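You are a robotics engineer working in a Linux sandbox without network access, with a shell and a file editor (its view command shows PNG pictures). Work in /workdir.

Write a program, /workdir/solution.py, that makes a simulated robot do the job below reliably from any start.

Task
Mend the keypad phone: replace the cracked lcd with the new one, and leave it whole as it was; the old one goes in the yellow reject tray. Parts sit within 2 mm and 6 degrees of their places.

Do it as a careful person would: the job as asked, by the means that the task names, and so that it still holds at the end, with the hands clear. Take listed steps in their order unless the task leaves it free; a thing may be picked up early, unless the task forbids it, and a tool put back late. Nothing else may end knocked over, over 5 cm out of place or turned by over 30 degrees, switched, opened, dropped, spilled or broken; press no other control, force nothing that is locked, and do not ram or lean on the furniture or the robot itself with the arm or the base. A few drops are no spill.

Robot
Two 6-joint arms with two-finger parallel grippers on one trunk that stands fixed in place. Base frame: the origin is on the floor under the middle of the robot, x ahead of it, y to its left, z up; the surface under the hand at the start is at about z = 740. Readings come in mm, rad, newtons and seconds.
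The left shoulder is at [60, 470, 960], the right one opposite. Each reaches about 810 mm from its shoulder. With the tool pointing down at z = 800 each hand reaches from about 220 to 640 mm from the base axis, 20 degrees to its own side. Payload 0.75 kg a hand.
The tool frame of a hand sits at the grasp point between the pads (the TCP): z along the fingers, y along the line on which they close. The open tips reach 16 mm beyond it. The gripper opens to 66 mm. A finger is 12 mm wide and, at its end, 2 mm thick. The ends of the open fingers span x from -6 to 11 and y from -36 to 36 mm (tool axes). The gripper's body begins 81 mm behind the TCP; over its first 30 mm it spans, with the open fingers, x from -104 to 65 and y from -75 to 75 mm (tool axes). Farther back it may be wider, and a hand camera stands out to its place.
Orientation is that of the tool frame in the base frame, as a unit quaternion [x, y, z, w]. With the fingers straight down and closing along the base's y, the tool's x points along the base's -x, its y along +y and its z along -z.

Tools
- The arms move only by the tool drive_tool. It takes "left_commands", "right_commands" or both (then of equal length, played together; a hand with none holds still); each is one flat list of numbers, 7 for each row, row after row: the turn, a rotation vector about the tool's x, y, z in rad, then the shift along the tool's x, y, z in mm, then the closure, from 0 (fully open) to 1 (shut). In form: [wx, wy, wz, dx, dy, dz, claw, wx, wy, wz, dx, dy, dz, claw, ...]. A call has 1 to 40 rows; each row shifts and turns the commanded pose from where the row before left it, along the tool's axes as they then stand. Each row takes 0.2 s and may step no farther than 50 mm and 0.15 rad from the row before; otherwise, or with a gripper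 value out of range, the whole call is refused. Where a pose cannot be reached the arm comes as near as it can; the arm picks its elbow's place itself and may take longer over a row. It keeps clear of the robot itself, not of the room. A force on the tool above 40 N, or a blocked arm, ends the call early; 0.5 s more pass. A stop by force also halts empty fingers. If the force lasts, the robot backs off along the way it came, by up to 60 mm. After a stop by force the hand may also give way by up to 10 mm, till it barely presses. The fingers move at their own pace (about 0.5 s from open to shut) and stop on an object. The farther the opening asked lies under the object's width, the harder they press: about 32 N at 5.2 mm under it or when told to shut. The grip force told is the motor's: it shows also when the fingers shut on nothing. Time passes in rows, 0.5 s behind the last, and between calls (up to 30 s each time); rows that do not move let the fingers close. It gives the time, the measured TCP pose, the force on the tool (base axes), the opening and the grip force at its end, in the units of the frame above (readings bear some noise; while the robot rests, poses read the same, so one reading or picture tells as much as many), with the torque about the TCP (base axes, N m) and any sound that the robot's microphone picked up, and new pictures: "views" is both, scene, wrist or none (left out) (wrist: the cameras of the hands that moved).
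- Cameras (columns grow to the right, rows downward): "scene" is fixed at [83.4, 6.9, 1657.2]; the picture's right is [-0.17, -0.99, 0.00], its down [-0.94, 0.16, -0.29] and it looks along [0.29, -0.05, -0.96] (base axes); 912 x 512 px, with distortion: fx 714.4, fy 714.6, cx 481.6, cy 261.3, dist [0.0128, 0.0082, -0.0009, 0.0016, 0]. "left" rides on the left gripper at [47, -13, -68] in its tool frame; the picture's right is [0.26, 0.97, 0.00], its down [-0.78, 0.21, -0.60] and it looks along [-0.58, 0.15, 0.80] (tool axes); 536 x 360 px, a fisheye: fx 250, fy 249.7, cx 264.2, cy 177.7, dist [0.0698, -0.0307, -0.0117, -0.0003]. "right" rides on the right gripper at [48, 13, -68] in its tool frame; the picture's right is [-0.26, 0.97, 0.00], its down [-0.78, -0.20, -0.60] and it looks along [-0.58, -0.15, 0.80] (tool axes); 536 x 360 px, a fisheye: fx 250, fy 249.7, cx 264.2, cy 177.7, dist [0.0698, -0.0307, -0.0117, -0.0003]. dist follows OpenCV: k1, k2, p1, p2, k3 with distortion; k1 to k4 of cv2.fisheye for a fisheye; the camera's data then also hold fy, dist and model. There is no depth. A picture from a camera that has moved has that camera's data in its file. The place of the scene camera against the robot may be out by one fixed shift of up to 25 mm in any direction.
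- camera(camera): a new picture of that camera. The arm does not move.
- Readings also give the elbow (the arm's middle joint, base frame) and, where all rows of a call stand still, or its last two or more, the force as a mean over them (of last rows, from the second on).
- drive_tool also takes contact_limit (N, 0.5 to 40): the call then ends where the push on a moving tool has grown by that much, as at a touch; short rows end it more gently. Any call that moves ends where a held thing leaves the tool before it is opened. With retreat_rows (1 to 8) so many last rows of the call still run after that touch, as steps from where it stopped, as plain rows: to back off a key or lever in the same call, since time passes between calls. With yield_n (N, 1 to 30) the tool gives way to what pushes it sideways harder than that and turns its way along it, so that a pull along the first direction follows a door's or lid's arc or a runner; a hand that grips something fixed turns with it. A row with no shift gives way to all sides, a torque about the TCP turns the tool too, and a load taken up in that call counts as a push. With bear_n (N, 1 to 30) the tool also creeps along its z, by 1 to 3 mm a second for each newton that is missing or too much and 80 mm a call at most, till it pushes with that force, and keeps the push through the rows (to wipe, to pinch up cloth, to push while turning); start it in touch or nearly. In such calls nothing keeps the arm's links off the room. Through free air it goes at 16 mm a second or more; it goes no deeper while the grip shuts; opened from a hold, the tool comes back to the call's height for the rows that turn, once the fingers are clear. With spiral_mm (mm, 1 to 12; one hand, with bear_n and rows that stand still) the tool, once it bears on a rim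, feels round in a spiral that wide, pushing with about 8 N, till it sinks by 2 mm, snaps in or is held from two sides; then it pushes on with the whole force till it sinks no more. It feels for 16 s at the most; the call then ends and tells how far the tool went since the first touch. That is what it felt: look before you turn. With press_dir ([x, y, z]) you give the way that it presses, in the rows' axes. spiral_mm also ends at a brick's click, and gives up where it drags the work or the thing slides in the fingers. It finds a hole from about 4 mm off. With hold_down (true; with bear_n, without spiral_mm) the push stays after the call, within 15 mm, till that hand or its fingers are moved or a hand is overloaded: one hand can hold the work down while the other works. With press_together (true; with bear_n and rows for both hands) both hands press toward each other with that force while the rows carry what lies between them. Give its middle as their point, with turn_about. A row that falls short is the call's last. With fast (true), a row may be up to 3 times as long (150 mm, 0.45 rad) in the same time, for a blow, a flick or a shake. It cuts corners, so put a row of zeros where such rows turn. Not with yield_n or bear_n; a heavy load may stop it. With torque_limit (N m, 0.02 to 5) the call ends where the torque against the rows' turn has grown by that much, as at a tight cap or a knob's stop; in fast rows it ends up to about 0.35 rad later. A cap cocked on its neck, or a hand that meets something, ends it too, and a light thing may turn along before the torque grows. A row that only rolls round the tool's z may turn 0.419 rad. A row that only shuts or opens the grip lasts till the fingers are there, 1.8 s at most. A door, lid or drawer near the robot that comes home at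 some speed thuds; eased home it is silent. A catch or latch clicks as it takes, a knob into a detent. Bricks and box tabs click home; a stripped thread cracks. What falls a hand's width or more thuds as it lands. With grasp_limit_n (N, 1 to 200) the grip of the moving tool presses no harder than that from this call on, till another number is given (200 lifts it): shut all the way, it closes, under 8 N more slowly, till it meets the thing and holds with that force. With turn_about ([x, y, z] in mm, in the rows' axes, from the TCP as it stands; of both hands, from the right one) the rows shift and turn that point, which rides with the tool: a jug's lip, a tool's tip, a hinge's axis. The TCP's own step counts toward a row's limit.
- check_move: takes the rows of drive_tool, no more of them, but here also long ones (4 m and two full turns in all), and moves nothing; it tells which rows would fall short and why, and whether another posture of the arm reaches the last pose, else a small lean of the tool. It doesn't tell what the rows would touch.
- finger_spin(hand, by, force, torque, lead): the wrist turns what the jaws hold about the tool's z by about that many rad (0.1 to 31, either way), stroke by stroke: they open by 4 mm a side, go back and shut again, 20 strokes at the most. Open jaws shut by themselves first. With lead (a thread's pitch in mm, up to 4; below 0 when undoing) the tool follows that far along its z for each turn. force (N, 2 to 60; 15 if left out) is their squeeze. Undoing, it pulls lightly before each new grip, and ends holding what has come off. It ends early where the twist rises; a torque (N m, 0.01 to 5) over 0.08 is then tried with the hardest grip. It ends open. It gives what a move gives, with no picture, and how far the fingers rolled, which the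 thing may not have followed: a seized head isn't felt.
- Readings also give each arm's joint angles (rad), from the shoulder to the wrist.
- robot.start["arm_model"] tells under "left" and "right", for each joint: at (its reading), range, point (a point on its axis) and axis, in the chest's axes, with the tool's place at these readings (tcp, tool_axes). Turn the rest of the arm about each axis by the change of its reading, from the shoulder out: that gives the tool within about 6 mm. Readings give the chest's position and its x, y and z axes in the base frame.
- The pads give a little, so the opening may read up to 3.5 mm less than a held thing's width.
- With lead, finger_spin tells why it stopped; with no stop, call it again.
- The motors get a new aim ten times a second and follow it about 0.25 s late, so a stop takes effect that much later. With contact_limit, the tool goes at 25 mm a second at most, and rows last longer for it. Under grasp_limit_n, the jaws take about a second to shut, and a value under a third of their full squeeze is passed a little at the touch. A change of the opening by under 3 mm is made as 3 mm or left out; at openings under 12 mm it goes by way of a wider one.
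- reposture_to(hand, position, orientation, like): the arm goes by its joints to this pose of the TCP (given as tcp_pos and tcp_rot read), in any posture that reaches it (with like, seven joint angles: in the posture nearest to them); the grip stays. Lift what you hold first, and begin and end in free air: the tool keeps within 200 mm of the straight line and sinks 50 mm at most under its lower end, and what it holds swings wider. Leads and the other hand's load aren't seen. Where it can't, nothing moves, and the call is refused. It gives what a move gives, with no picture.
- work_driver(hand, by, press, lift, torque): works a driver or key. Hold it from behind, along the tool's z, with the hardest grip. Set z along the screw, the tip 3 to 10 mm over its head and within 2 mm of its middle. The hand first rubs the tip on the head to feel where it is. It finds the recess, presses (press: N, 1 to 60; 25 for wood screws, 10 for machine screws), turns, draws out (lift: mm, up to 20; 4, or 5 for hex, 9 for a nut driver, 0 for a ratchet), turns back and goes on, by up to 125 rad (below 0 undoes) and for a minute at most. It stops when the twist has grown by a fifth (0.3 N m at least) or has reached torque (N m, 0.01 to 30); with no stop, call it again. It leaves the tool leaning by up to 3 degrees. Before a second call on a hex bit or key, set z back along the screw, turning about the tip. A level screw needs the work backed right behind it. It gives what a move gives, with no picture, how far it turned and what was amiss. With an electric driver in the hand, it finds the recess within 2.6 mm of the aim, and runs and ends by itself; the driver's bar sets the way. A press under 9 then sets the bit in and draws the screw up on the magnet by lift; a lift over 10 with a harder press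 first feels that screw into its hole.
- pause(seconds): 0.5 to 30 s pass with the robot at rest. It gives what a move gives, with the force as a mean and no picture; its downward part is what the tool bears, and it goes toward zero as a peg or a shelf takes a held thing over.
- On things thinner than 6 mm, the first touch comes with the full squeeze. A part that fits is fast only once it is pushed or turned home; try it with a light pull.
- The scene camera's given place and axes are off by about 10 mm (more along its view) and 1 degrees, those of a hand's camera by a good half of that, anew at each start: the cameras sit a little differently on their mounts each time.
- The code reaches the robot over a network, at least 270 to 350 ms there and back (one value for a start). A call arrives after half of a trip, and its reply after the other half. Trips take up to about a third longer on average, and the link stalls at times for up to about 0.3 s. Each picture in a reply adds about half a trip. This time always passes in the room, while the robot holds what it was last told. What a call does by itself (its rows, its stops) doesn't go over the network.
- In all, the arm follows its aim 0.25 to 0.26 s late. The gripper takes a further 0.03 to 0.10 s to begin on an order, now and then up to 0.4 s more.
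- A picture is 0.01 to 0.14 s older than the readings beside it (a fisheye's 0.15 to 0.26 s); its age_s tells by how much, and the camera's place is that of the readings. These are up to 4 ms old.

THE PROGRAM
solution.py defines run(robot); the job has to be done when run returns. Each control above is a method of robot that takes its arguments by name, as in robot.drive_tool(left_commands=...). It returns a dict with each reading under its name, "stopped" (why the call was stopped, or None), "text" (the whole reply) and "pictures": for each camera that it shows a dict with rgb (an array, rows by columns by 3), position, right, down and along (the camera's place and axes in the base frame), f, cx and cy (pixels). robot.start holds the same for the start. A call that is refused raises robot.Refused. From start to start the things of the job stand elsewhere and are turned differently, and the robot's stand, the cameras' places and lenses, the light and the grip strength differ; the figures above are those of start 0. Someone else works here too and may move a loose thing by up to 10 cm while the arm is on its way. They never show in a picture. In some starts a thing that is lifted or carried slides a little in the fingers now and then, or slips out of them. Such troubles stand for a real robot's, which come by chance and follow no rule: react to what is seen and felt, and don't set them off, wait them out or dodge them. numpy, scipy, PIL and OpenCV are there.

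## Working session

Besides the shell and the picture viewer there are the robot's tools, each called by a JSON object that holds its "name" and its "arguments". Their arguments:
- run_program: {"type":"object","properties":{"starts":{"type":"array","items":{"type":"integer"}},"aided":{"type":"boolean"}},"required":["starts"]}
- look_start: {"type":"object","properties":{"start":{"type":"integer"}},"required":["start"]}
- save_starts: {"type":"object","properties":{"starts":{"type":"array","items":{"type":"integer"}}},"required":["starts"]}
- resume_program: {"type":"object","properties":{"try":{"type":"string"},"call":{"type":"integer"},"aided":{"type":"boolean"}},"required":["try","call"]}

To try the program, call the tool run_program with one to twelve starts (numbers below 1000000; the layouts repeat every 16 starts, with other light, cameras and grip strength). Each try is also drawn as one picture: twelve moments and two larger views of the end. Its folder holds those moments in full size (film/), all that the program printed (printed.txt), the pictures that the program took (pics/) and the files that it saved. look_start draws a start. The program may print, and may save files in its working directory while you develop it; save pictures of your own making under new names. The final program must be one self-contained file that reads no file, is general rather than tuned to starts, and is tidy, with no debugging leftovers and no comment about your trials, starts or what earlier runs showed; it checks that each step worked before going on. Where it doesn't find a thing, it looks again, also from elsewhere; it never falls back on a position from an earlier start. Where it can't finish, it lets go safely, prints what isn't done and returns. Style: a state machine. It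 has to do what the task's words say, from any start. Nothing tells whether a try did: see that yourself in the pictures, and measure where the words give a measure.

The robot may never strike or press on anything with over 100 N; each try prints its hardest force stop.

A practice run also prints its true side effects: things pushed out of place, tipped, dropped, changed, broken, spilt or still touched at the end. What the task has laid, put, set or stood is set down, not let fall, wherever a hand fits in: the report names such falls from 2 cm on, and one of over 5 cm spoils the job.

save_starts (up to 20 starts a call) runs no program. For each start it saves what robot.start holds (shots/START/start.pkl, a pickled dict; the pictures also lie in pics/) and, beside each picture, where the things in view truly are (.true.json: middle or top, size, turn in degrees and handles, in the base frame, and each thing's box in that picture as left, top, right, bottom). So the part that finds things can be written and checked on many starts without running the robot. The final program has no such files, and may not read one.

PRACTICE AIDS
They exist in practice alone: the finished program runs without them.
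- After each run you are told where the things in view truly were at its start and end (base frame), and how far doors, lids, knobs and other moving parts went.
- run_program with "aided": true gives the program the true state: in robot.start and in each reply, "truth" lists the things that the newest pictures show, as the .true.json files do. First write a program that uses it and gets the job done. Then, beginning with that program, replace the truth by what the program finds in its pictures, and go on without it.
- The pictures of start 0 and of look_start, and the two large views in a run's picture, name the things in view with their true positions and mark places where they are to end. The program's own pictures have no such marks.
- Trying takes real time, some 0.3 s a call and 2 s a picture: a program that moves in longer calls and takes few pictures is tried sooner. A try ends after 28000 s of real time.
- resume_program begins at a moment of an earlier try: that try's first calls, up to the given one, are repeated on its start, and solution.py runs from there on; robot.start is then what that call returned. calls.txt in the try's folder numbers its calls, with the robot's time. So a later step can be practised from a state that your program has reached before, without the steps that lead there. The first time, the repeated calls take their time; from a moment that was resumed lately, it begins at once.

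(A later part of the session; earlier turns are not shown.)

{"name": "run_program", "arguments": {"starts": [17,20,22,25,16,31], "aided": true}}

```text
start 17: the program ran to its end; ended at 2412 s after 1487 calls; force stops 0; side effects: none; picture: runs/041_start17/film.png
truly, at the start (base frame, mm): key mat middle [376.0, 53.0, 772.0], turned -90.0 degrees; keypad phone body middle [376.0, 80.0, 764.0], turned -90.0 degrees; new lcd middle [278.0, 168.0, 754.0], turned -66.0 degrees; fascia middle [376.0, 80.0, 770.0], turned -90.0 degrees; cracked lcd middle [376.0, 100.0, 770.0], turned -90.0 degrees; yellow reject tray top [351.0, -85.0, 744.0], turned -116.0 degrees; reject tray middle [351.0, -85.0, 751.0], turned -116.0 degrees; spares board middle [275.0, 174.0, 746.0], turned -66.0 degrees; keypad leaflet middle [614.0, 11.0, 873.0], turned -84.0 degrees; black test plug middle [395.0, -420.0, 745.0], turned -90.0 degrees
truly, at the end (base frame, mm): key mat middle [269.0, 61.0, 744.0], turned 42.0 degrees; keypad phone body middle [376.0, 80.0, 764.0], turned -90.0 degrees; new lcd middle [321.0, -206.0, 742.0], turned -89.0 degrees; fascia middle [350.0, 259.0, 743.0], turned -90.0 degrees; cracked lcd middle [357.0, -88.0, 746.0], turned -69.0 degrees; yellow reject tray top [353.0, -84.0, 744.0], turned -115.0 degrees; black test lead middle [268.0, -470.0, 742.0]; black test plug middle [395.0, -420.0, 745.0], turned -90.0 degrees; black test plug middle [395.0, -520.0, 745.0], turned -90.0 degrees; supply switch middle [536.0, -503.0, 817.0], slid to 0.0 (shut 0.0, open 14.0); spares board middle [275.0, 174.0, 746.0], turned -66.0 degrees
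truly, parts that move: supply switch slides from 0 (shut) to 14 (open) mm: 0 at the start, 0 to 0 on the way, 0 at the end
While trying to take the fascia off: test drop.
While trying to take the fascia off: the fascia leaned on something.
While trying to take the key mat off: test drop.
While trying to put the cracked LCD in the tray: test drop.
While trying to put the cracked LCD in the tray: the cracked LCD was hemmed in and had to be drawn clear.
While trying to fit the new LCD: test drop.
While trying to fit the new LCD: the fingers did not get round the new LCD.
While trying to fit the new LCD: the fingers did not get round the new LCD.
While trying to fit the new LCD: the fingers did not get round the new LCD.
While trying to fit the new LCD: the fingers did not get round the new LCD.
While trying to fit the new LCD: the fingers did not get round the new LCD.
While trying to fit the new LCD: the fingers did not get round the new LCD.
While trying to fit the new LCD: the fingers did not get round the new LCD.
While trying to fit the new LCD: the fingers did not get round the new LCD.
While trying to fit the new LCD: the fingers did not get round the new LCD.
While trying to fit the new LCD: the fingers did not get round the new LCD.
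While trying to fit the new LCD: the fingers did not get round the new LCD.
While trying to fit the new LCD: the fingers did not get round the new LCD.
While trying to fit the new LCD: the fingers did not get round the new LCD.
While trying to fit the new LCD: the fingers did not get round the new LCD.
While trying to fit the new LCD: the fingers did not get round the new LCD.
Not done: fit the new LCD; fit the key mat; fit the fascia.

start 20: the program ran to its end; ended at 2504 s after 1549 calls; force stops 0; side effects: none; picture: runs/041_start20/film.png
truly, at the start (base frame, mm): key mat middle [426.0, -46.0, 772.0], turned -90.0 degrees; keypad phone body middle [426.0, -20.0, 764.0], turned -90.0 degrees; new lcd middle [352.0, 119.0, 754.0], turned -58.0 degrees; fascia middle [426.0, -20.0, 770.0], turned -90.0 degrees; cracked lcd middle [426.0, 0.0, 770.0], turned -90.0 degrees; yellow reject tray top [425.0, -213.0, 744.0], turned -59.0 degrees; spares board middle [348.0, 125.0, 746.0], turned -58.0 degrees; reject tray middle [425.0, -213.0, 751.0], turned -59.0 degrees; keypad leaflet middle [707.0, -92.0, 873.0], turned -75.0 degrees
truly, at the end (base frame, mm): key mat middle [328.0, -267.0, 744.0], turned 92.0 degrees; keypad phone body middle [426.0, -20.0, 764.0], turned -90.0 degrees; new lcd middle [381.0, -336.0, 742.0], turned -88.0 degrees; fascia middle [308.0, -149.0, 743.0], turned -88.0 degrees; cracked lcd middle [419.0, -210.0, 746.0], turned -148.0 degrees; yellow reject tray top [426.0, -212.0, 744.0], turned -58.0 degrees; black test lead middle [318.0, -570.0, 742.0]; black test plug middle [445.0, -520.0, 745.0], turned -90.0 degrees; black test plug middle [445.0, -620.0, 745.0], turned -90.0 degrees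; reject tray middle [426.0, -212.0, 751.0], turned -58.0 degrees; spares board middle [348.0, 125.0, 746.0], turned -58.0 degrees; supply switch middle [586.0, -603.0, 817.0], slid to 0.0 (shut 0.0, open 14.0)
truly, parts that move: supply switch slides from 0 (shut) to 14 (open) mm: 0 at the start, 0 to 0 on the way, 0 at the end
While trying to take the fascia off: test drop.
While trying to take the fascia off: the fascia leaned on something.
While trying to take the key mat off: test drop.
While trying to put the cracked LCD in the tray: the fingers did not get round the cracked LCD.
While trying to put the cracked LCD in the tray: test drop.
While trying to put the cracked LCD in the tray: the fingers did not get round the cracked LCD.
While trying to put the cracked LCD in the tray: the fingers did not get round the cracked LCD.
While trying to put the cracked LCD in the tray: the cracked LCD was hemmed in and had to be drawn clear.
While trying to put the cracked LCD in the tray: the cracked LCD was hemmed in and had to be drawn clear.
While trying to put the cracked LCD in the tray: the fingers did not get round the cracked LCD.
While trying to fit the new LCD: test drop.
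While trying to fit the new LCD: the fingers did not get round the new LCD.
While trying to fit the new LCD: the fingers did not get round the new LCD.
While trying to fit the new LCD: the new LCD was hemmed in and had to be drawn clear.
While trying to fit the new LCD: the new LCD was hemmed in and had to be drawn clear.
While trying to fit the new LCD: the fingers did not get round the new LCD.
While trying to fit the new LCD: the fingers did not get round the new LCD.
While trying to fit the new LCD: the fingers did not get round the new LCD.
While trying to fit the new LCD: the fingers did not get round the new LCD.
While trying to fit the new LCD: the fingers did not get round the new LCD.
While trying to fit the new LCD: the fingers did not get round the new LCD.
While trying to fit the new LCD: the fingers did not get round the new LCD.
While trying to fit the new LCD: the fingers did not get round the new LCD.
While trying to fit the new LCD: the fingers did not get round the new LCD.
While trying to fit the new LCD: the fingers did not get round the new LCD.
While trying to fit the new LCD: the fingers did not get round the new LCD.
Not done: fit the new LCD; fit the key mat; fit the fascia.

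start 22: the program ran to its end; ended at 2284 s after 1360 calls; force stops 0; side effects: none; picture: runs/041_start22/film.png
truly, at the start (base frame, mm): key mat middle [376.0, 3.0, 772.0], turned -90.0 degrees; keypad phone body middle [376.0, 30.0, 764.0], turned -90.0 degrees; new lcd middle [333.0, 262.0, 754.0], turned -126.0 degrees; fascia middle [376.0, 30.0, 770.0], turned -90.0 degrees; cracked lcd middle [376.0, 50.0, 770.0], turned -90.0 degrees; yellow reject tray top [346.0, -138.0, 744.0], turned -99.0 degrees; reject tray middle [346.0, -138.0, 751.0], turned -99.0 degrees; spares board middle [337.0, 267.0, 746.0], turned -126.0 degrees; keypad leaflet middle [593.0, 45.0, 873.0], turned -97.0 degrees; black test plug middle [395.0, -470.0, 745.0], turned -90.0 degrees
truly, at the end (base frame, mm): key mat middle [255.0, 37.0, 744.0], turned -86.0 degrees; keypad phone body middle [376.0, 30.0, 764.0], turned -90.0 degrees; new lcd middle [333.0, -359.0, 742.0], turned -104.0 degrees; fascia middle [271.0, 151.0, 743.0], turned -90.0 degrees; cracked lcd middle [350.0, -146.0, 746.0], turned -144.0 degrees; yellow reject tray top [346.0, -137.0, 744.0], turned -99.0 degrees; black test lead middle [268.0, -520.0, 742.0]; black test plug middle [395.0, -470.0, 745.0], turned -90.0 degrees; spares board middle [337.0, 267.0, 746.0], turned -126.0 degrees; black test plug middle [395.0, -570.0, 745.0], turned -90.0 degrees; supply switch middle [536.0, -553.0, 817.0], slid to 0.0 (shut 0.0, open 14.0); reject tray middle [346.0, -137.0, 751.0], turned -99.0 degrees
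truly, parts that move: supply switch slides from 0 (shut) to 14 (open) mm: 0 at the start, 0 to 0 on the way, 0 at the end
While trying to take the fascia off: test drop.
While trying to take the fascia off: the fascia leaned on something.
While trying to take the key mat off: test drop.
While trying to take the key mat off: the key mat leaned on something.
While trying to take the key mat off: the key mat slipped out of the fingers.
While trying to put the cracked LCD in the tray: test drop.
While trying to fit the new LCD: test drop.
While trying to fit the new LCD: the new LCD was hemmed in and had to be drawn clear.
While trying to fit the new LCD: the new LCD was hemmed in and had to be drawn clear.
While trying to fit the new LCD: the new LCD was hemmed in and had to be drawn clear.
While trying to fit the new LCD: the new LCD was hemmed in and had to be drawn clear.
While trying to fit the new LCD: the fingers did not get round the new LCD.
While trying to fit the new LCD: the fingers did not get round the new LCD.
While trying to fit the new LCD: the fingers did not get round the new LCD.
While trying to fit the new LCD: the fingers did not get round the new LCD.
While trying to fit the new LCD: the fingers did not get round the new LCD.
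While trying to fit the new LCD: the fingers did not get round the new LCD.
While trying to fit the new LCD: the fingers did not get round the new LCD.
While trying to fit the new LCD: the fingers did not get round the new LCD.
While trying to fit the new LCD: the fingers did not get round the new LCD.
While trying to fit the new LCD: the fingers did not get round the new LCD.
While trying to fit the new LCD: the fingers did not get round the new LCD.
Not done: fit the new LCD; fit the key mat; fit the fascia.

start 25: the program ran to its end; ended at 2436 s after 1460 calls; force stops 0; side effects: none; picture: runs/041_start25/film.png
truly, at the start (base frame, mm): key mat middle [376.0, 54.0, 772.0], turned -90.0 degrees; keypad phone body middle [376.0, 80.0, 764.0], turned -90.0 degrees; new lcd middle [323.0, 258.0, 754.0], turned -74.0 degrees; fascia middle [376.0, 80.0, 770.0], turned -90.0 degrees; cracked lcd middle [376.0, 100.0, 770.0], turned -90.0 degrees; yellow reject tray top [342.0, -118.0, 744.0], turned -74.0 degrees; spares board middle [321.0, 265.0, 746.0], turned -74.0 degrees; reject tray middle [342.0, -118.0, 751.0], turned -74.0 degrees
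truly, at the end (base frame, mm): key mat middle [376.0, 53.0, 772.0], turned -90.0 degrees; keypad phone body middle [376.0, 80.0, 764.0], turned -90.0 degrees; new lcd middle [376.0, 100.0, 770.0], turned -90.0 degrees; fascia middle [376.0, 80.0, 770.0], turned -90.0 degrees; cracked lcd middle [349.0, -127.0, 746.0], turned -68.0 degrees; yellow reject tray top [344.0, -122.0, 744.0], turned -74.0 degrees; black test lead middle [268.0, -470.0, 742.0]; black test plug middle [395.0, -420.0, 745.0], turned -90.0 degrees; black test plug middle [395.0, -520.0, 745.0], turned -90.0 degrees; spares board middle [321.0, 265.0, 746.0], turned -74.0 degrees; supply switch middle [536.0, -503.0, 817.0], slid to 0.0 (shut 0.0, open 14.0); reject tray middle [344.0, -122.0, 751.0], turned -74.0 degrees
truly, parts that move: supply switch slides from 0 (shut) to 14 (open) mm: 0 at the start, 0 to 0 on the way, 0 at the end
While trying to take the fascia off: test drop.
While trying to take the fascia off: the fascia leaned on something.
While trying to take the key mat off: test drop.
While trying to take the key mat off: the fingers did not get round the key mat.
While trying to put the cracked LCD in the tray: test drop.
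While trying to fit the new LCD: the new LCD slipped out of the fingers.
While trying to fit the new LCD: the new LCD leaned on something.
While trying to fit the new LCD: the new LCD slipped out of the fingers.
While trying to fit the new LCD: the new LCD was hemmed in and had to be drawn clear.
While trying to fit the new LCD: the new LCD was hemmed in and had to be drawn clear.
While trying to fit the new LCD: the new LCD was hemmed in and had to be drawn clear.
While trying to fit the new LCD: the new LCD was hemmed in and had to be drawn clear.
While trying to fit the key mat: the key mat lay on its face.
While trying to fit the key mat: the key mat was hemmed in and had to be drawn clear.
While trying to fit the key mat: the key mat was hemmed in and had to be drawn clear.
While trying to fit the key mat: the key mat was hemmed in and had to be drawn clear.
While trying to fit the key mat: the key mat was hemmed in and had to be drawn clear.
While trying to fit the key mat: test drop.
While trying to fit the key mat: the key mat was hemmed in and had to be drawn clear.
While trying to fit the key mat: the key mat was hemmed in and had to be drawn clear.
While trying to fit the key mat: the key mat was hemmed in and had to be drawn clear.
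While trying to fit the key mat: the key mat was hemmed in and had to be drawn clear.
While trying to fit the key mat: the key mat lay on its face.
While trying to fit the fascia: test drop.
While trying to fit the fascia: the fascia lay on its face.
While trying to fit the fascia: the fascia slipped out of the fingers.
While trying to fit the fascia: the fascia leaned on something.
The phone is mended.

start 16: the program ran to its end; ended at 1682 s after 960 calls; force stops 0; side effects: none; picture: runs/041_start16/film.png
truly, at the start (base frame, mm): key mat middle [376.0, 3.0, 772.0], turned -90.0 degrees; keypad phone body middle [376.0, 30.0, 764.0], turned -90.0 degrees; new lcd middle [496.0, 260.0, 754.0], turned -78.0 degrees; fascia middle [376.0, 30.0, 770.0], turned -90.0 degrees; cracked lcd middle [376.0, 50.0, 770.0], turned -90.0 degrees; yellow reject tray top [366.0, -208.0, 744.0], turned -65.0 degrees; spares board middle [494.0, 267.0, 746.0], turned -78.0 degrees; reject tray middle [366.0, -208.0, 751.0], turned -65.0 degrees; keypad leaflet middle [577.0, -61.0, 873.0], turned -94.0 degrees; black test plug middle [395.0, -470.0, 745.0], turned -90.0 degrees
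truly, at the end (base frame, mm): key mat middle [376.0, 3.0, 772.0], turned -90.0 degrees; keypad phone body middle [376.0, 30.0, 764.0], turned -90.0 degrees; new lcd middle [376.0, 50.0, 770.0], turned -90.0 degrees; fascia middle [376.0, 30.0, 770.0], turned -90.0 degrees; cracked lcd middle [375.0, -215.0, 746.0], turned -141.0 degrees; yellow reject tray top [366.0, -208.0, 744.0], turned -65.0 degrees; black test lead middle [268.0, -520.0, 742.0]; black test plug middle [395.0, -470.0, 745.0], turned -90.0 degrees; black test plug middle [395.0, -570.0, 745.0], turned -90.0 degrees; reject tray middle [366.0, -208.0, 751.0], turned -65.0 degrees; supply switch middle [536.0, -553.0, 817.0], slid to 0.0 (shut 0.0, open 14.0); spares board middle [494.0, 267.0, 746.0], turned -78.0 degrees
truly, parts that move: supply switch slides from 0 (shut) to 14 (open) mm: 0 at the start, 0 to 0 on the way, 0 at the end
While trying to take the fascia off: test drop.
While trying to take the fascia off: the fascia leaned on something.
While trying to take the key mat off: test drop.
While trying to put the cracked LCD in the tray: test drop.
While trying to fit the new LCD: test drop.
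While trying to fit the new LCD: the fingers did not get round the new LCD.
While trying to fit the new LCD: the fingers did not get round the new LCD.
While trying to fit the new LCD: the new LCD was hemmed in and had to be drawn clear.
While trying to fit the new LCD: the new LCD was hemmed in and had to be drawn clear.
While trying to fit the new LCD: the new LCD lay on its face.
While trying to fit the key mat: the key mat lay on its face.
While trying to fit the key mat: test drop.
While trying to fit the key mat: the key mat has moved.
While trying to fit the key mat: the key mat lay on its face.
While trying to fit the fascia: test drop.
While trying to fit the fascia: the fascia leaned on something.
The phone is mended.

start 31: the program ran to its end; ended at 2306 s after 536 calls; force stops 0; side effects: none; picture: runs/041_start31/film.png
truly, at the start (base frame, mm): key mat middle [426.0, -97.0, 772.0], turned -90.0 degrees; keypad phone body middle [426.0, -70.0, 764.0], turned -90.0 degrees; new lcd middle [364.0, 53.0, 754.0], turned -105.0 degrees; fascia middle [426.0, -70.0, 770.0], turned -90.0 degrees; cracked lcd middle [426.0, -50.0, 770.0], turned -90.0 degrees; yellow reject tray top [376.0, -258.0, 744.0], turned -78.0 degrees; reject tray middle [376.0, -258.0, 751.0], turned -78.0 degrees; spares board middle [366.0, 60.0, 746.0], turned -105.0 degrees; keypad leaflet middle [753.0, -145.0, 873.0], turned -94.0 degrees; black test plug middle [445.0, -570.0, 745.0], turned -90.0 degrees
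truly, at the end (base frame, mm): key mat middle [426.0, -97.0, 772.0], turned -90.0 degrees; keypad phone body middle [426.0, -70.0, 764.0], turned -90.0 degrees; new lcd middle [364.0, 53.0, 754.0], turned -105.0 degrees; fascia middle [377.0, -73.0, 765.0], turned -86.0 degrees; cracked lcd middle [426.0, -50.0, 770.0], turned -90.0 degrees; yellow reject tray top [376.0, -258.0, 744.0], turned -78.0 degrees; black test lead middle [318.0, -620.0, 742.0]; reject tray middle [376.0, -258.0, 751.0], turned -78.0 degrees; black test plug middle [445.0, -570.0, 745.0], turned -90.0 degrees; black test plug middle [445.0, -670.0, 745.0], turned -90.0 degrees
truly, parts that move: supply switch slides from 0 (shut) to 14 (open) mm: 0 at the start, 0 to 0 on the way, 0 at the end
While trying to take the fascia off: test drop.
While trying to take the fascia off: the fascia is not where it was.
While trying to take the fascia off: the fascia is not where it was.
While trying to take the fascia off: the fascia is not where it was.
While trying to take the fascia off: the fascia is not where it was.
While trying to take the fascia off: the fascia is not where it was.
While trying to take the fascia off: the fascia was not found.
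While trying to take the fascia off: the fascia was not found.
While trying to take the fascia off: the fascia was not found.
While trying to take the fascia off: the fascia is not where it was.
While trying to take the fascia off: the fascia was not found.
While trying to take the fascia off: the fascia was not found.
While trying to take the fascia off: the fascia was not found.
While trying to take the fascia off: the fascia is not where it was.
While trying to take the fascia off: the fascia is not where it was.
While trying to take the fascia off: the fascia is not where it was.
Not done: take the fascia off; take the key mat off; see where the LCD sits; put the cracked LCD in the tray; fit the new LCD; fit the key mat; fit the fascia.
```

```bash
cd /workdir && ls && wc -l src/*.py && cat dev/lg.sh && cat dev/drops.py
```

```text
__pycache__
dev
mk.sh
pics
runs
shots
solution.py
src
src_v1
src_v2
src_v3
src_v4
src_v5
src_v6
src_v7
src_v8
start0
tools_ov.py
  121 src/a_geo.py
   96 src/b_pic.py
  200 src/c_fit.py
  229 src/d_models.py
  300 src/e_hand.py
  647 src/f_job.py
 1593 total
#!/bin/bash
# lg.sh run from to [pattern to drop]
awk -v a=${2:-0} -v b=${3:-99999} '$1>=a && $1<=b' /workdir/runs/$1/log.txt | grep -v "${4:-^XXX}" | sed -e 's/ F\[[^]]*\]//; s/ trail \[[^]]*\]//; s/  */ /g; s/\.0,/,/g' | cut -c1-${W:-230}

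# ===== development only: let go of each carried part once, at the holder's edge, to exercise the recovery
_glide=Hand.glide; _dropped=set(); _rng=None
def _dglide(h,step,z):
    global _rng
    if _rng is None: _rng=np.random.default_rng(int(abs(h.pose[1,3])*1000))
    key=(h.part.name,step[0]>0)
    if key not in _dropped:
        _dropped.add(key); d=_rng.uniform(26,40)
        _glide(h,step*((1-d/60) if step[0]>0 else d/60),z); part,h.part=h.part,None; part.has_fallen(h.pose@h.hold)
        h.look(); a=tt(part.name); h.set_opening(66.0); h.look(); log('DROPPED',part.name,a,'->',tt(part.name))
        raise Mishap('test drop')
    _glide(h,step,z)
Hand.glide=_dglide
```

```bash
cd /workdir && cat src/e_hand.py
```

```text
# ------------------------------------------------------------------ the hands

FULL_OPENING = 66.0
TIP = np.array([3.6, 0.0, 16.0])          # middle of the fingers' ends, tool frame
TIP_WIDTH = 10.0
WRIST = np.array([0.0, 0.0, -200.0, 1.0])  # where the wrist's axes meet, tool frame
DOWN = pose(np.diag([-1.0, 1.0, -1.0]))
PALM = np.array([0.0, 0.0, -110.0, 1.0])   # middle of the gripper's body, tool frame
NEAREST = 256.0                           # any nearer, and the gripper's body meets the trunk
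REACH, MOST_ROLL = 582.0, 150.0           # mm from shoulder to wrist; degrees that the hand turns either way
JOINTS = [0, 1, 3, 4, 5, 6]
ROW_MM, ROW_RAD = 30.0, 0.12
MOST_CALLS = 2000
BLOCKED = 4.5                             # N of load that tell that something is in the way
FREE_AIR = TABLE + 80.0                   # above this height of the TCP, the fingers touch nothing
SHOULDER_PLAY = 0.030                     # rad of command that friction takes when the shoulder turns round


def finger_edges(opening):
    """The outline of the two fingers' ends, as the hand's camera sees it (tool frame)."""
    parts = []
    for s in (-1.0, 1.0):
        y = s * opening / 2
        for a, b, out in (((8.91, y + s * 3.1, 13.83), (14.61, y + s * 14.8, -14.07), (1, s, 0)),
                          ((-2.0, y + s * 0.15, 13.83), (-11.92, y + s * 2.86, -14.07), (-1, -s, 0)),
                          ((6.53, y - s * 0.05, 15.94), (0.7, y - s * 0.05, 15.98), (0, -s, 0))):
            parts.append(segment(a, b, unit(np.array(out, float)), -BRIGHT, spacing=2.3 if out[0] else 1.0))
    return sum(parts[1:], parts[0])


def finger_hulls(opening):
    """Convex pieces that cover the fingers (tool frame)."""
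    tip = [(8.5, 0, 16), (8.5, 2.3, 16), (-1.3, 0, 16), (-1.3, 2.3, 16)]
    middle = [(17, 0, -25), (17, 19.5, -25), (-16, 3, -25), (-16, 19.5, -25)]
    knuckle = [(24, 0, -36), (24, 24, -36), (26, 0, -46), (26, 26, -46), (20, 0, -65), (20, 30, -65),
               (-28, 4, -60), (-28, 30, -60)]
    return [(np.array(piece, float) + (0, opening / 2, 0)) * (1, s, 1)
            for s in (-1, 1) for piece in (tip + middle, middle + knuckle)]


class Stuck(Exception):
    """A step did not work, and the job can't go on."""


class Mishap(Exception):
    """A step did not work, and is worth starting again."""


class Hand:
    """One arm: its readings, its commanded pose, and moves that allow for the joints' friction."""

    def __init__(self, robot, side):
        self.robot, self.side = robot, side
        self.model = robot.start['arm_model'][side]
        self.chest = pose(np.array(robot.start['chest axes'], float).T, robot.start['chest position'])
        self.shoulder = apply(self.chest, self.model['point'][1])
        self.snapped = False
        self.part = self.hold = self.grasp = self.picture = None
        self.take(robot.start)
        self.command = self.pose.copy()
        self.calls = 0
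        self.adrift = False
        self.trail, self.weight, self.deeper = np.zeros(6), 2.5, 0.0
        self.claw = 1.0 - min(self.opening / FULL_OPENING, 1.0)
        self.mount = inverse(self.pose) @ Picture(robot.start['pictures'][side]).camera

    def take(self, reply):
        key = self.side + '_'
        self.reply = reply
        for sound in re.findall('snap|pop', ' '.join(re.findall('heard:(.*)', reply['text']))):
            self.snapped = sound == 'snap'
        self.pose = pose(Rotation.from_quat(reply[key + 'tcp_rot']).as_matrix(), reply[key + 'tcp_pos'])
        self.angles = np.array(reply[key + 'joint angles'], float)[JOINTS]
        self.opening = reply[key + 'opening']
        self.grip = reply[key + 'finger_force']
        self.wrench = np.r_[reply[key + 'ft_torque'], reply[key + 'contact_force']]

    def kinematics(self, angles):
        """The tool's pose and Jacobian at these joint angles."""
        t, axes, points = self.chest, [], []
        for j, angle in zip(JOINTS, angles):
            axis, point = unit(np.array(self.model['axis'][j], float)), np.array(self.model['point'][j], float)
            axes.append(t[:3, :3] @ axis)
            points.append(apply(t, point))
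            rot = Rotation.from_rotvec(axis * (angle - self.model['at'][j])).as_matrix()
            t = t @ pose(rot, point - rot @ point)
        tool = t @ pose(Rotation.from_matrix(np.array(self.model['tool_axes'], float).T).as_matrix(),
                        self.model['tcp'])
        return tool, np.vstack([np.transpose(axes), np.cross(axes, tool[:3, 3] - np.array(points)).T])

    def strain(self, tools):
        """For one or many tool poses: how far the arm is stretched (mm), and how far the hand is rolled (degrees)."""
        arm = (tools @ WRIST)[..., :3] - self.shoulder
        facing = np.arctan2(-tools[..., 0, 1], tools[..., 1, 1])
        return np.linalg.norm(arm, axis=-1), wrapped(np.degrees(facing - np.arctan2(arm[..., 1], arm[..., 0])))

    def leaned(self, tool):
        """A pose, leaned toward the shoulder as far as the arm needs to reach it."""
        for _ in range(40):
            if self.strain(tool)[0] <= REACH:
                return tool
            axis = unit(np.cross(tool[:3, 2], tool[:3, 3] - self.shoulder))
            tool = moved(tool, np.r_[0.015 * axis, 0.0, 0.0, 0.0])
        raise Mishap('the %s arm does not reach there' % self.side)

    def drive(self, goals, still=0, speed=ROW_MM, **options):
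        """Lead the commanded pose through these poses, then stand for some rows."""
        rows, at = [], self.command
        for goal in goals:
            step = gap(goal, at)
            count = int(max(1, np.ceil(np.linalg.norm(step[3:]) / speed), np.ceil(np.linalg.norm(step[:3]) / ROW_RAD)))
            for _ in range(count):
                ahead = moved(at, step / count)
                rows.append(list(to_twist(inverse(at) @ ahead)) + [self.claw])
                at = ahead
        rows += [[0.0] * 6 + [self.claw]] * still
        self.calls += 1
        if len(rows) > 120 or self.calls > MOST_CALLS:
            raise Stuck('the %s arm has moved more than the job should take' % self.side)
        self.command = at
        for first in range(0, len(rows), 40):
            flat = [float(v) for row in rows[first:first + 40] for v in row]
            self.take(self.robot.drive_tool(**{self.side + '_commands': flat}, **options))
            if self.reply['stopped'] or 'out of reach' in self.reply['text']:
                self.command, self.adrift = self.pose.copy(), True
                break
        if self.part and self.opening < self.grasp.handle(self.part).width - 6.0:
            part, self.part = self.part, None
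            part.has_fallen(self.pose @ self.hold)
            raise Mishap('the %s slipped out of the fingers' % part.name)
        if self.adrift:
            raise Mishap('the %s arm was stopped on its way' % self.side)

    def anchor(self):
        """In free air: make the commanded pose known again, after a call that was cut short."""
        self.command, self.adrift = self.pose.copy(), False
        with suppress(self.robot.Refused):
            self.take(self.robot.reposture_to(
                hand=self.side, position=self.pose[:3, 3].tolist(),
                orientation=Rotation.from_matrix(self.pose[:3, :3]).as_quat().tolist(),
                like=[float(a) for a in self.reply[self.side + '_joint angles']]))

    def set_opening(self, width, **options):
        self.claw = float(np.clip(1.0 - width / FULL_OPENING, 0.0, 1.0))
        self.drive([], still=5, **options)

    def travel(self, *goals):
        """A long move. It ends some millimetres off, and up to 15 mm low unless it ends downward."""
        self.drive([moved(goal, self.trail) for goal in goals], still=1)

    def fly(self, goal, floor, lane=np.inf):
        """Go to a pose or above it, no lower than a floor. It crosses at the nearer end's x, or at a lane's."""
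        start, end = (self.leaned(with_height(t, max(t[2, 3], floor))) for t in (self.pose, goal))
        way = [start] if self.pose[2, 3] < floor - 5.0 else []
        if apart(start, end) > 60.0 or np.linalg.norm(gap(end, start)[:3]) > 1.0:
            lane = max(min(start[0, 3], end[0, 3], lane), NEAREST + 20.0)
            first, last = (shift(x=lane - t[0, 3]) @ t for t in (start, end))
            middle = moved(first, gap(last, first) / 2)
            if abs((self.strain(first)[1] + self.strain(last)[1]) / 2 - self.strain(middle)[1]) > 90.0:
                middle = moved(middle, np.r_[np.pi * UP, 0.0, 0.0, 0.0])
            way += [self.leaned(t) for t in (first, middle, last)]
        self.travel(*way, end)

    def glide(self, step, height):
        """A short level move, at a height."""
        start = raised(self.command, height - self.pose[2, 3])
        self.drive([start, shift(*step) @ start], still=1, speed=15.0)

    def land(self, goal):
        """Come down on a pose from above, and note how the arm trails and feels if it sank freely."""
        aim = moved(goal, self.trail)
        self.drive([raised(aim, 24.0), raised(aim, 12.0), aim], still=1)
        if self.load() < BLOCKED or self.pose[2, 3] > FREE_AIR:
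            self.trail, self.weight = gap(self.command, self.pose), self.wrench[5]

    def sink(self, goal, margin=0.6):
        """Creep down to a pose's height, steering toward it; False where something is in the way."""
        for _ in range(20):
            miss = gap(goal, self.pose)
            left, off = -miss[5], np.hypot(miss[3], miss[4])
            if self.load() > BLOCKED or left < margin:
                return self.load() <= BLOCKED
            step = 0.6 * miss
            step[:3] -= np.clip(step[:3], -0.003, 0.003)
            step[3:5] *= max(1.0 - 0.3 / (off + 1e-6), 0.0)
            step[5] = -np.clip(0.4 * left, 0.7, 5.0)
            self.drive([moved(self.command, step)], still=1)
        return False

    def steer(self, goal, gain, slack, rise, stride=1.2):
        """One small step: up or down by so much, and sideways toward a pose that is more than the slack away."""
        miss = gap(goal, self.pose)
        off = np.hypot(*miss[3:5])
        sideways = unit(miss[3:5]) * np.clip(gain * (off - slack), 0.0, stride)
        self.drive([moved(self.command, np.r_[miss[:3] * (0.3, 0.3, 0.7), sideways, rise])], still=1)

    def load(self):
        """How hard something holds the hand up (N)."""
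        return self.wrench[5] - self.weight

    def touch_down(self, most):
        """Go on down till something bears the hand; tell whether it did within so many mm."""
        lowest = self.pose[2, 3] - most
        for _ in range(int(most) + 8):
            if self.load() > 5.0:
                return True
            if self.pose[2, 3] < lowest:
                break
            self.drive([raised(self.command, -1.5)], still=1)
        return False

    def slackened(self, share):
        """The command that holds the hand where it is, with this share of the shoulder's friction turned round."""
        jacobian = self.kinematics(self.angles)[1]
        return moved(self.pose, self.trail + jacobian[:, 1] * share * SHOULDER_PLAY * np.sign(jacobian[5, 1]))

    def ease(self):
        """Stop pressing on things."""
        self.drive([self.slackened(0.15)], still=1)

    def lift(self, height, speed=8.0):
        """Straight up. The shoulder has to turn round first, or the wrist would swing the fingers aside."""
        start = self.slackened(1.0)
        self.drive([start, raised(start, height)], still=1, speed=speed)

    def let_go(self, back_off=0.0):
        """Open without dragging the part, and rise off it."""
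        part, self.part = self.part, None
        part.pose = self.pose @ self.hold
        self.ease()
        self.set_opening(min(self.grasp.handle(part).width + 11.0, FULL_OPENING))
        if back_off:
            self.drive([self.command @ shift(z=-back_off)], still=1, speed=10.0)
        self.lift(20.0)

    def look(self):
        self.drive([], still=1, views='wrist')
        self.picture = Picture(self.reply['pictures'][self.side], self.pose @ self.mount)
        return self.picture

    def masked(self, picture):
        """The hand's newest picture, without its fingers and what they hold."""
        for hull in finger_hulls(self.opening):
            picture.hide(apply(self.pose, hull))
        if self.part:
            picture.hide(apply(self.pose @ self.hold, self.part.hull()))
            picture.hide(apply(self.pose @ self.hold, self.part.model.edges.point[::4]))
        return picture

    def calibrate(self):
        """Find how the camera sits on the hand, from the outline of the fingers."""
        views = []
        for width in (42.0, FULL_OPENING):
            self.set_opening(width)
            self.drive([], still=1, views='wrist')
            views.append((Picture(self.reply['pictures'][self.side], np.eye(4)), finger_edges(self.opening)))
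        fit = fit_mount(views, self.mount)
        self.mount = inverse(fit.pose)
        return fit


def fit_mount(views, given):
    """The tool's pose in the camera's frame."""
    guess = inverse(given)
    starts = best_guesses(*views[-1], spread_around(np.eye(4), 17.0, 1.0, depths=np.arange(-28, 29, 4.0)) @ guess)
    fits = [refine(views, s, np.array([0.5, 0.5, 0.5, 20, 20, 20]), prior=guess) for s in starts]
    return max(fits, key=lambda fit: fit.count)


class Grasp:
    """A way to hold things: with which hand, by how many degrees turned, how far leaning, and how far off the middle.

    With a tilt below 0 the hand leans to the side of its camera.
    """

    def __init__(self, hand, flip, tilt, off=(0.0, 0.0, 0.0)):
        self.hand, self.flip, self.tilt = hand, flip, tilt
        self.tool = turn('z', flip) @ shift(*off) @ DOWN @ turn('y', tilt) @ shift(*-TIP)

    def handle(self, part):
        if self.flip % 180:
            return part.ends
        return part.flange if part.flange and part.model is part.back else part.sides

    def upright(self):
        return Grasp(self.hand, self.flip, 0)

    def on(self, place, depth=0.0):
        """The tool's pose with the fingers' lowest corners so far under the top of a thing at this place."""
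        return place @ shift(z=TIP_WIDTH / 2 * abs(np.sin(np.radians(self.tilt))) - depth) @ self.tool

    def cost(self, places, margin=10.0):
        """How awkward the grasp is at one or many places; infinite where the arm does not reach."""
        tools = np.asarray(places) @ self.tool
        stretch, roll = self.hand.strain(tools)
        cost = abs(self.tilt) + np.abs(roll) / 8.0 + np.interp(stretch, (500.0, 568.0, 668.0), (0.0, 7.0, 67.0))
        return np.where((stretch < REACH - margin) & (np.abs(roll) < MOST_ROLL - margin)
                        & ((tools @ PALM)[..., 0] > NEAREST + margin), cost, np.inf)
```

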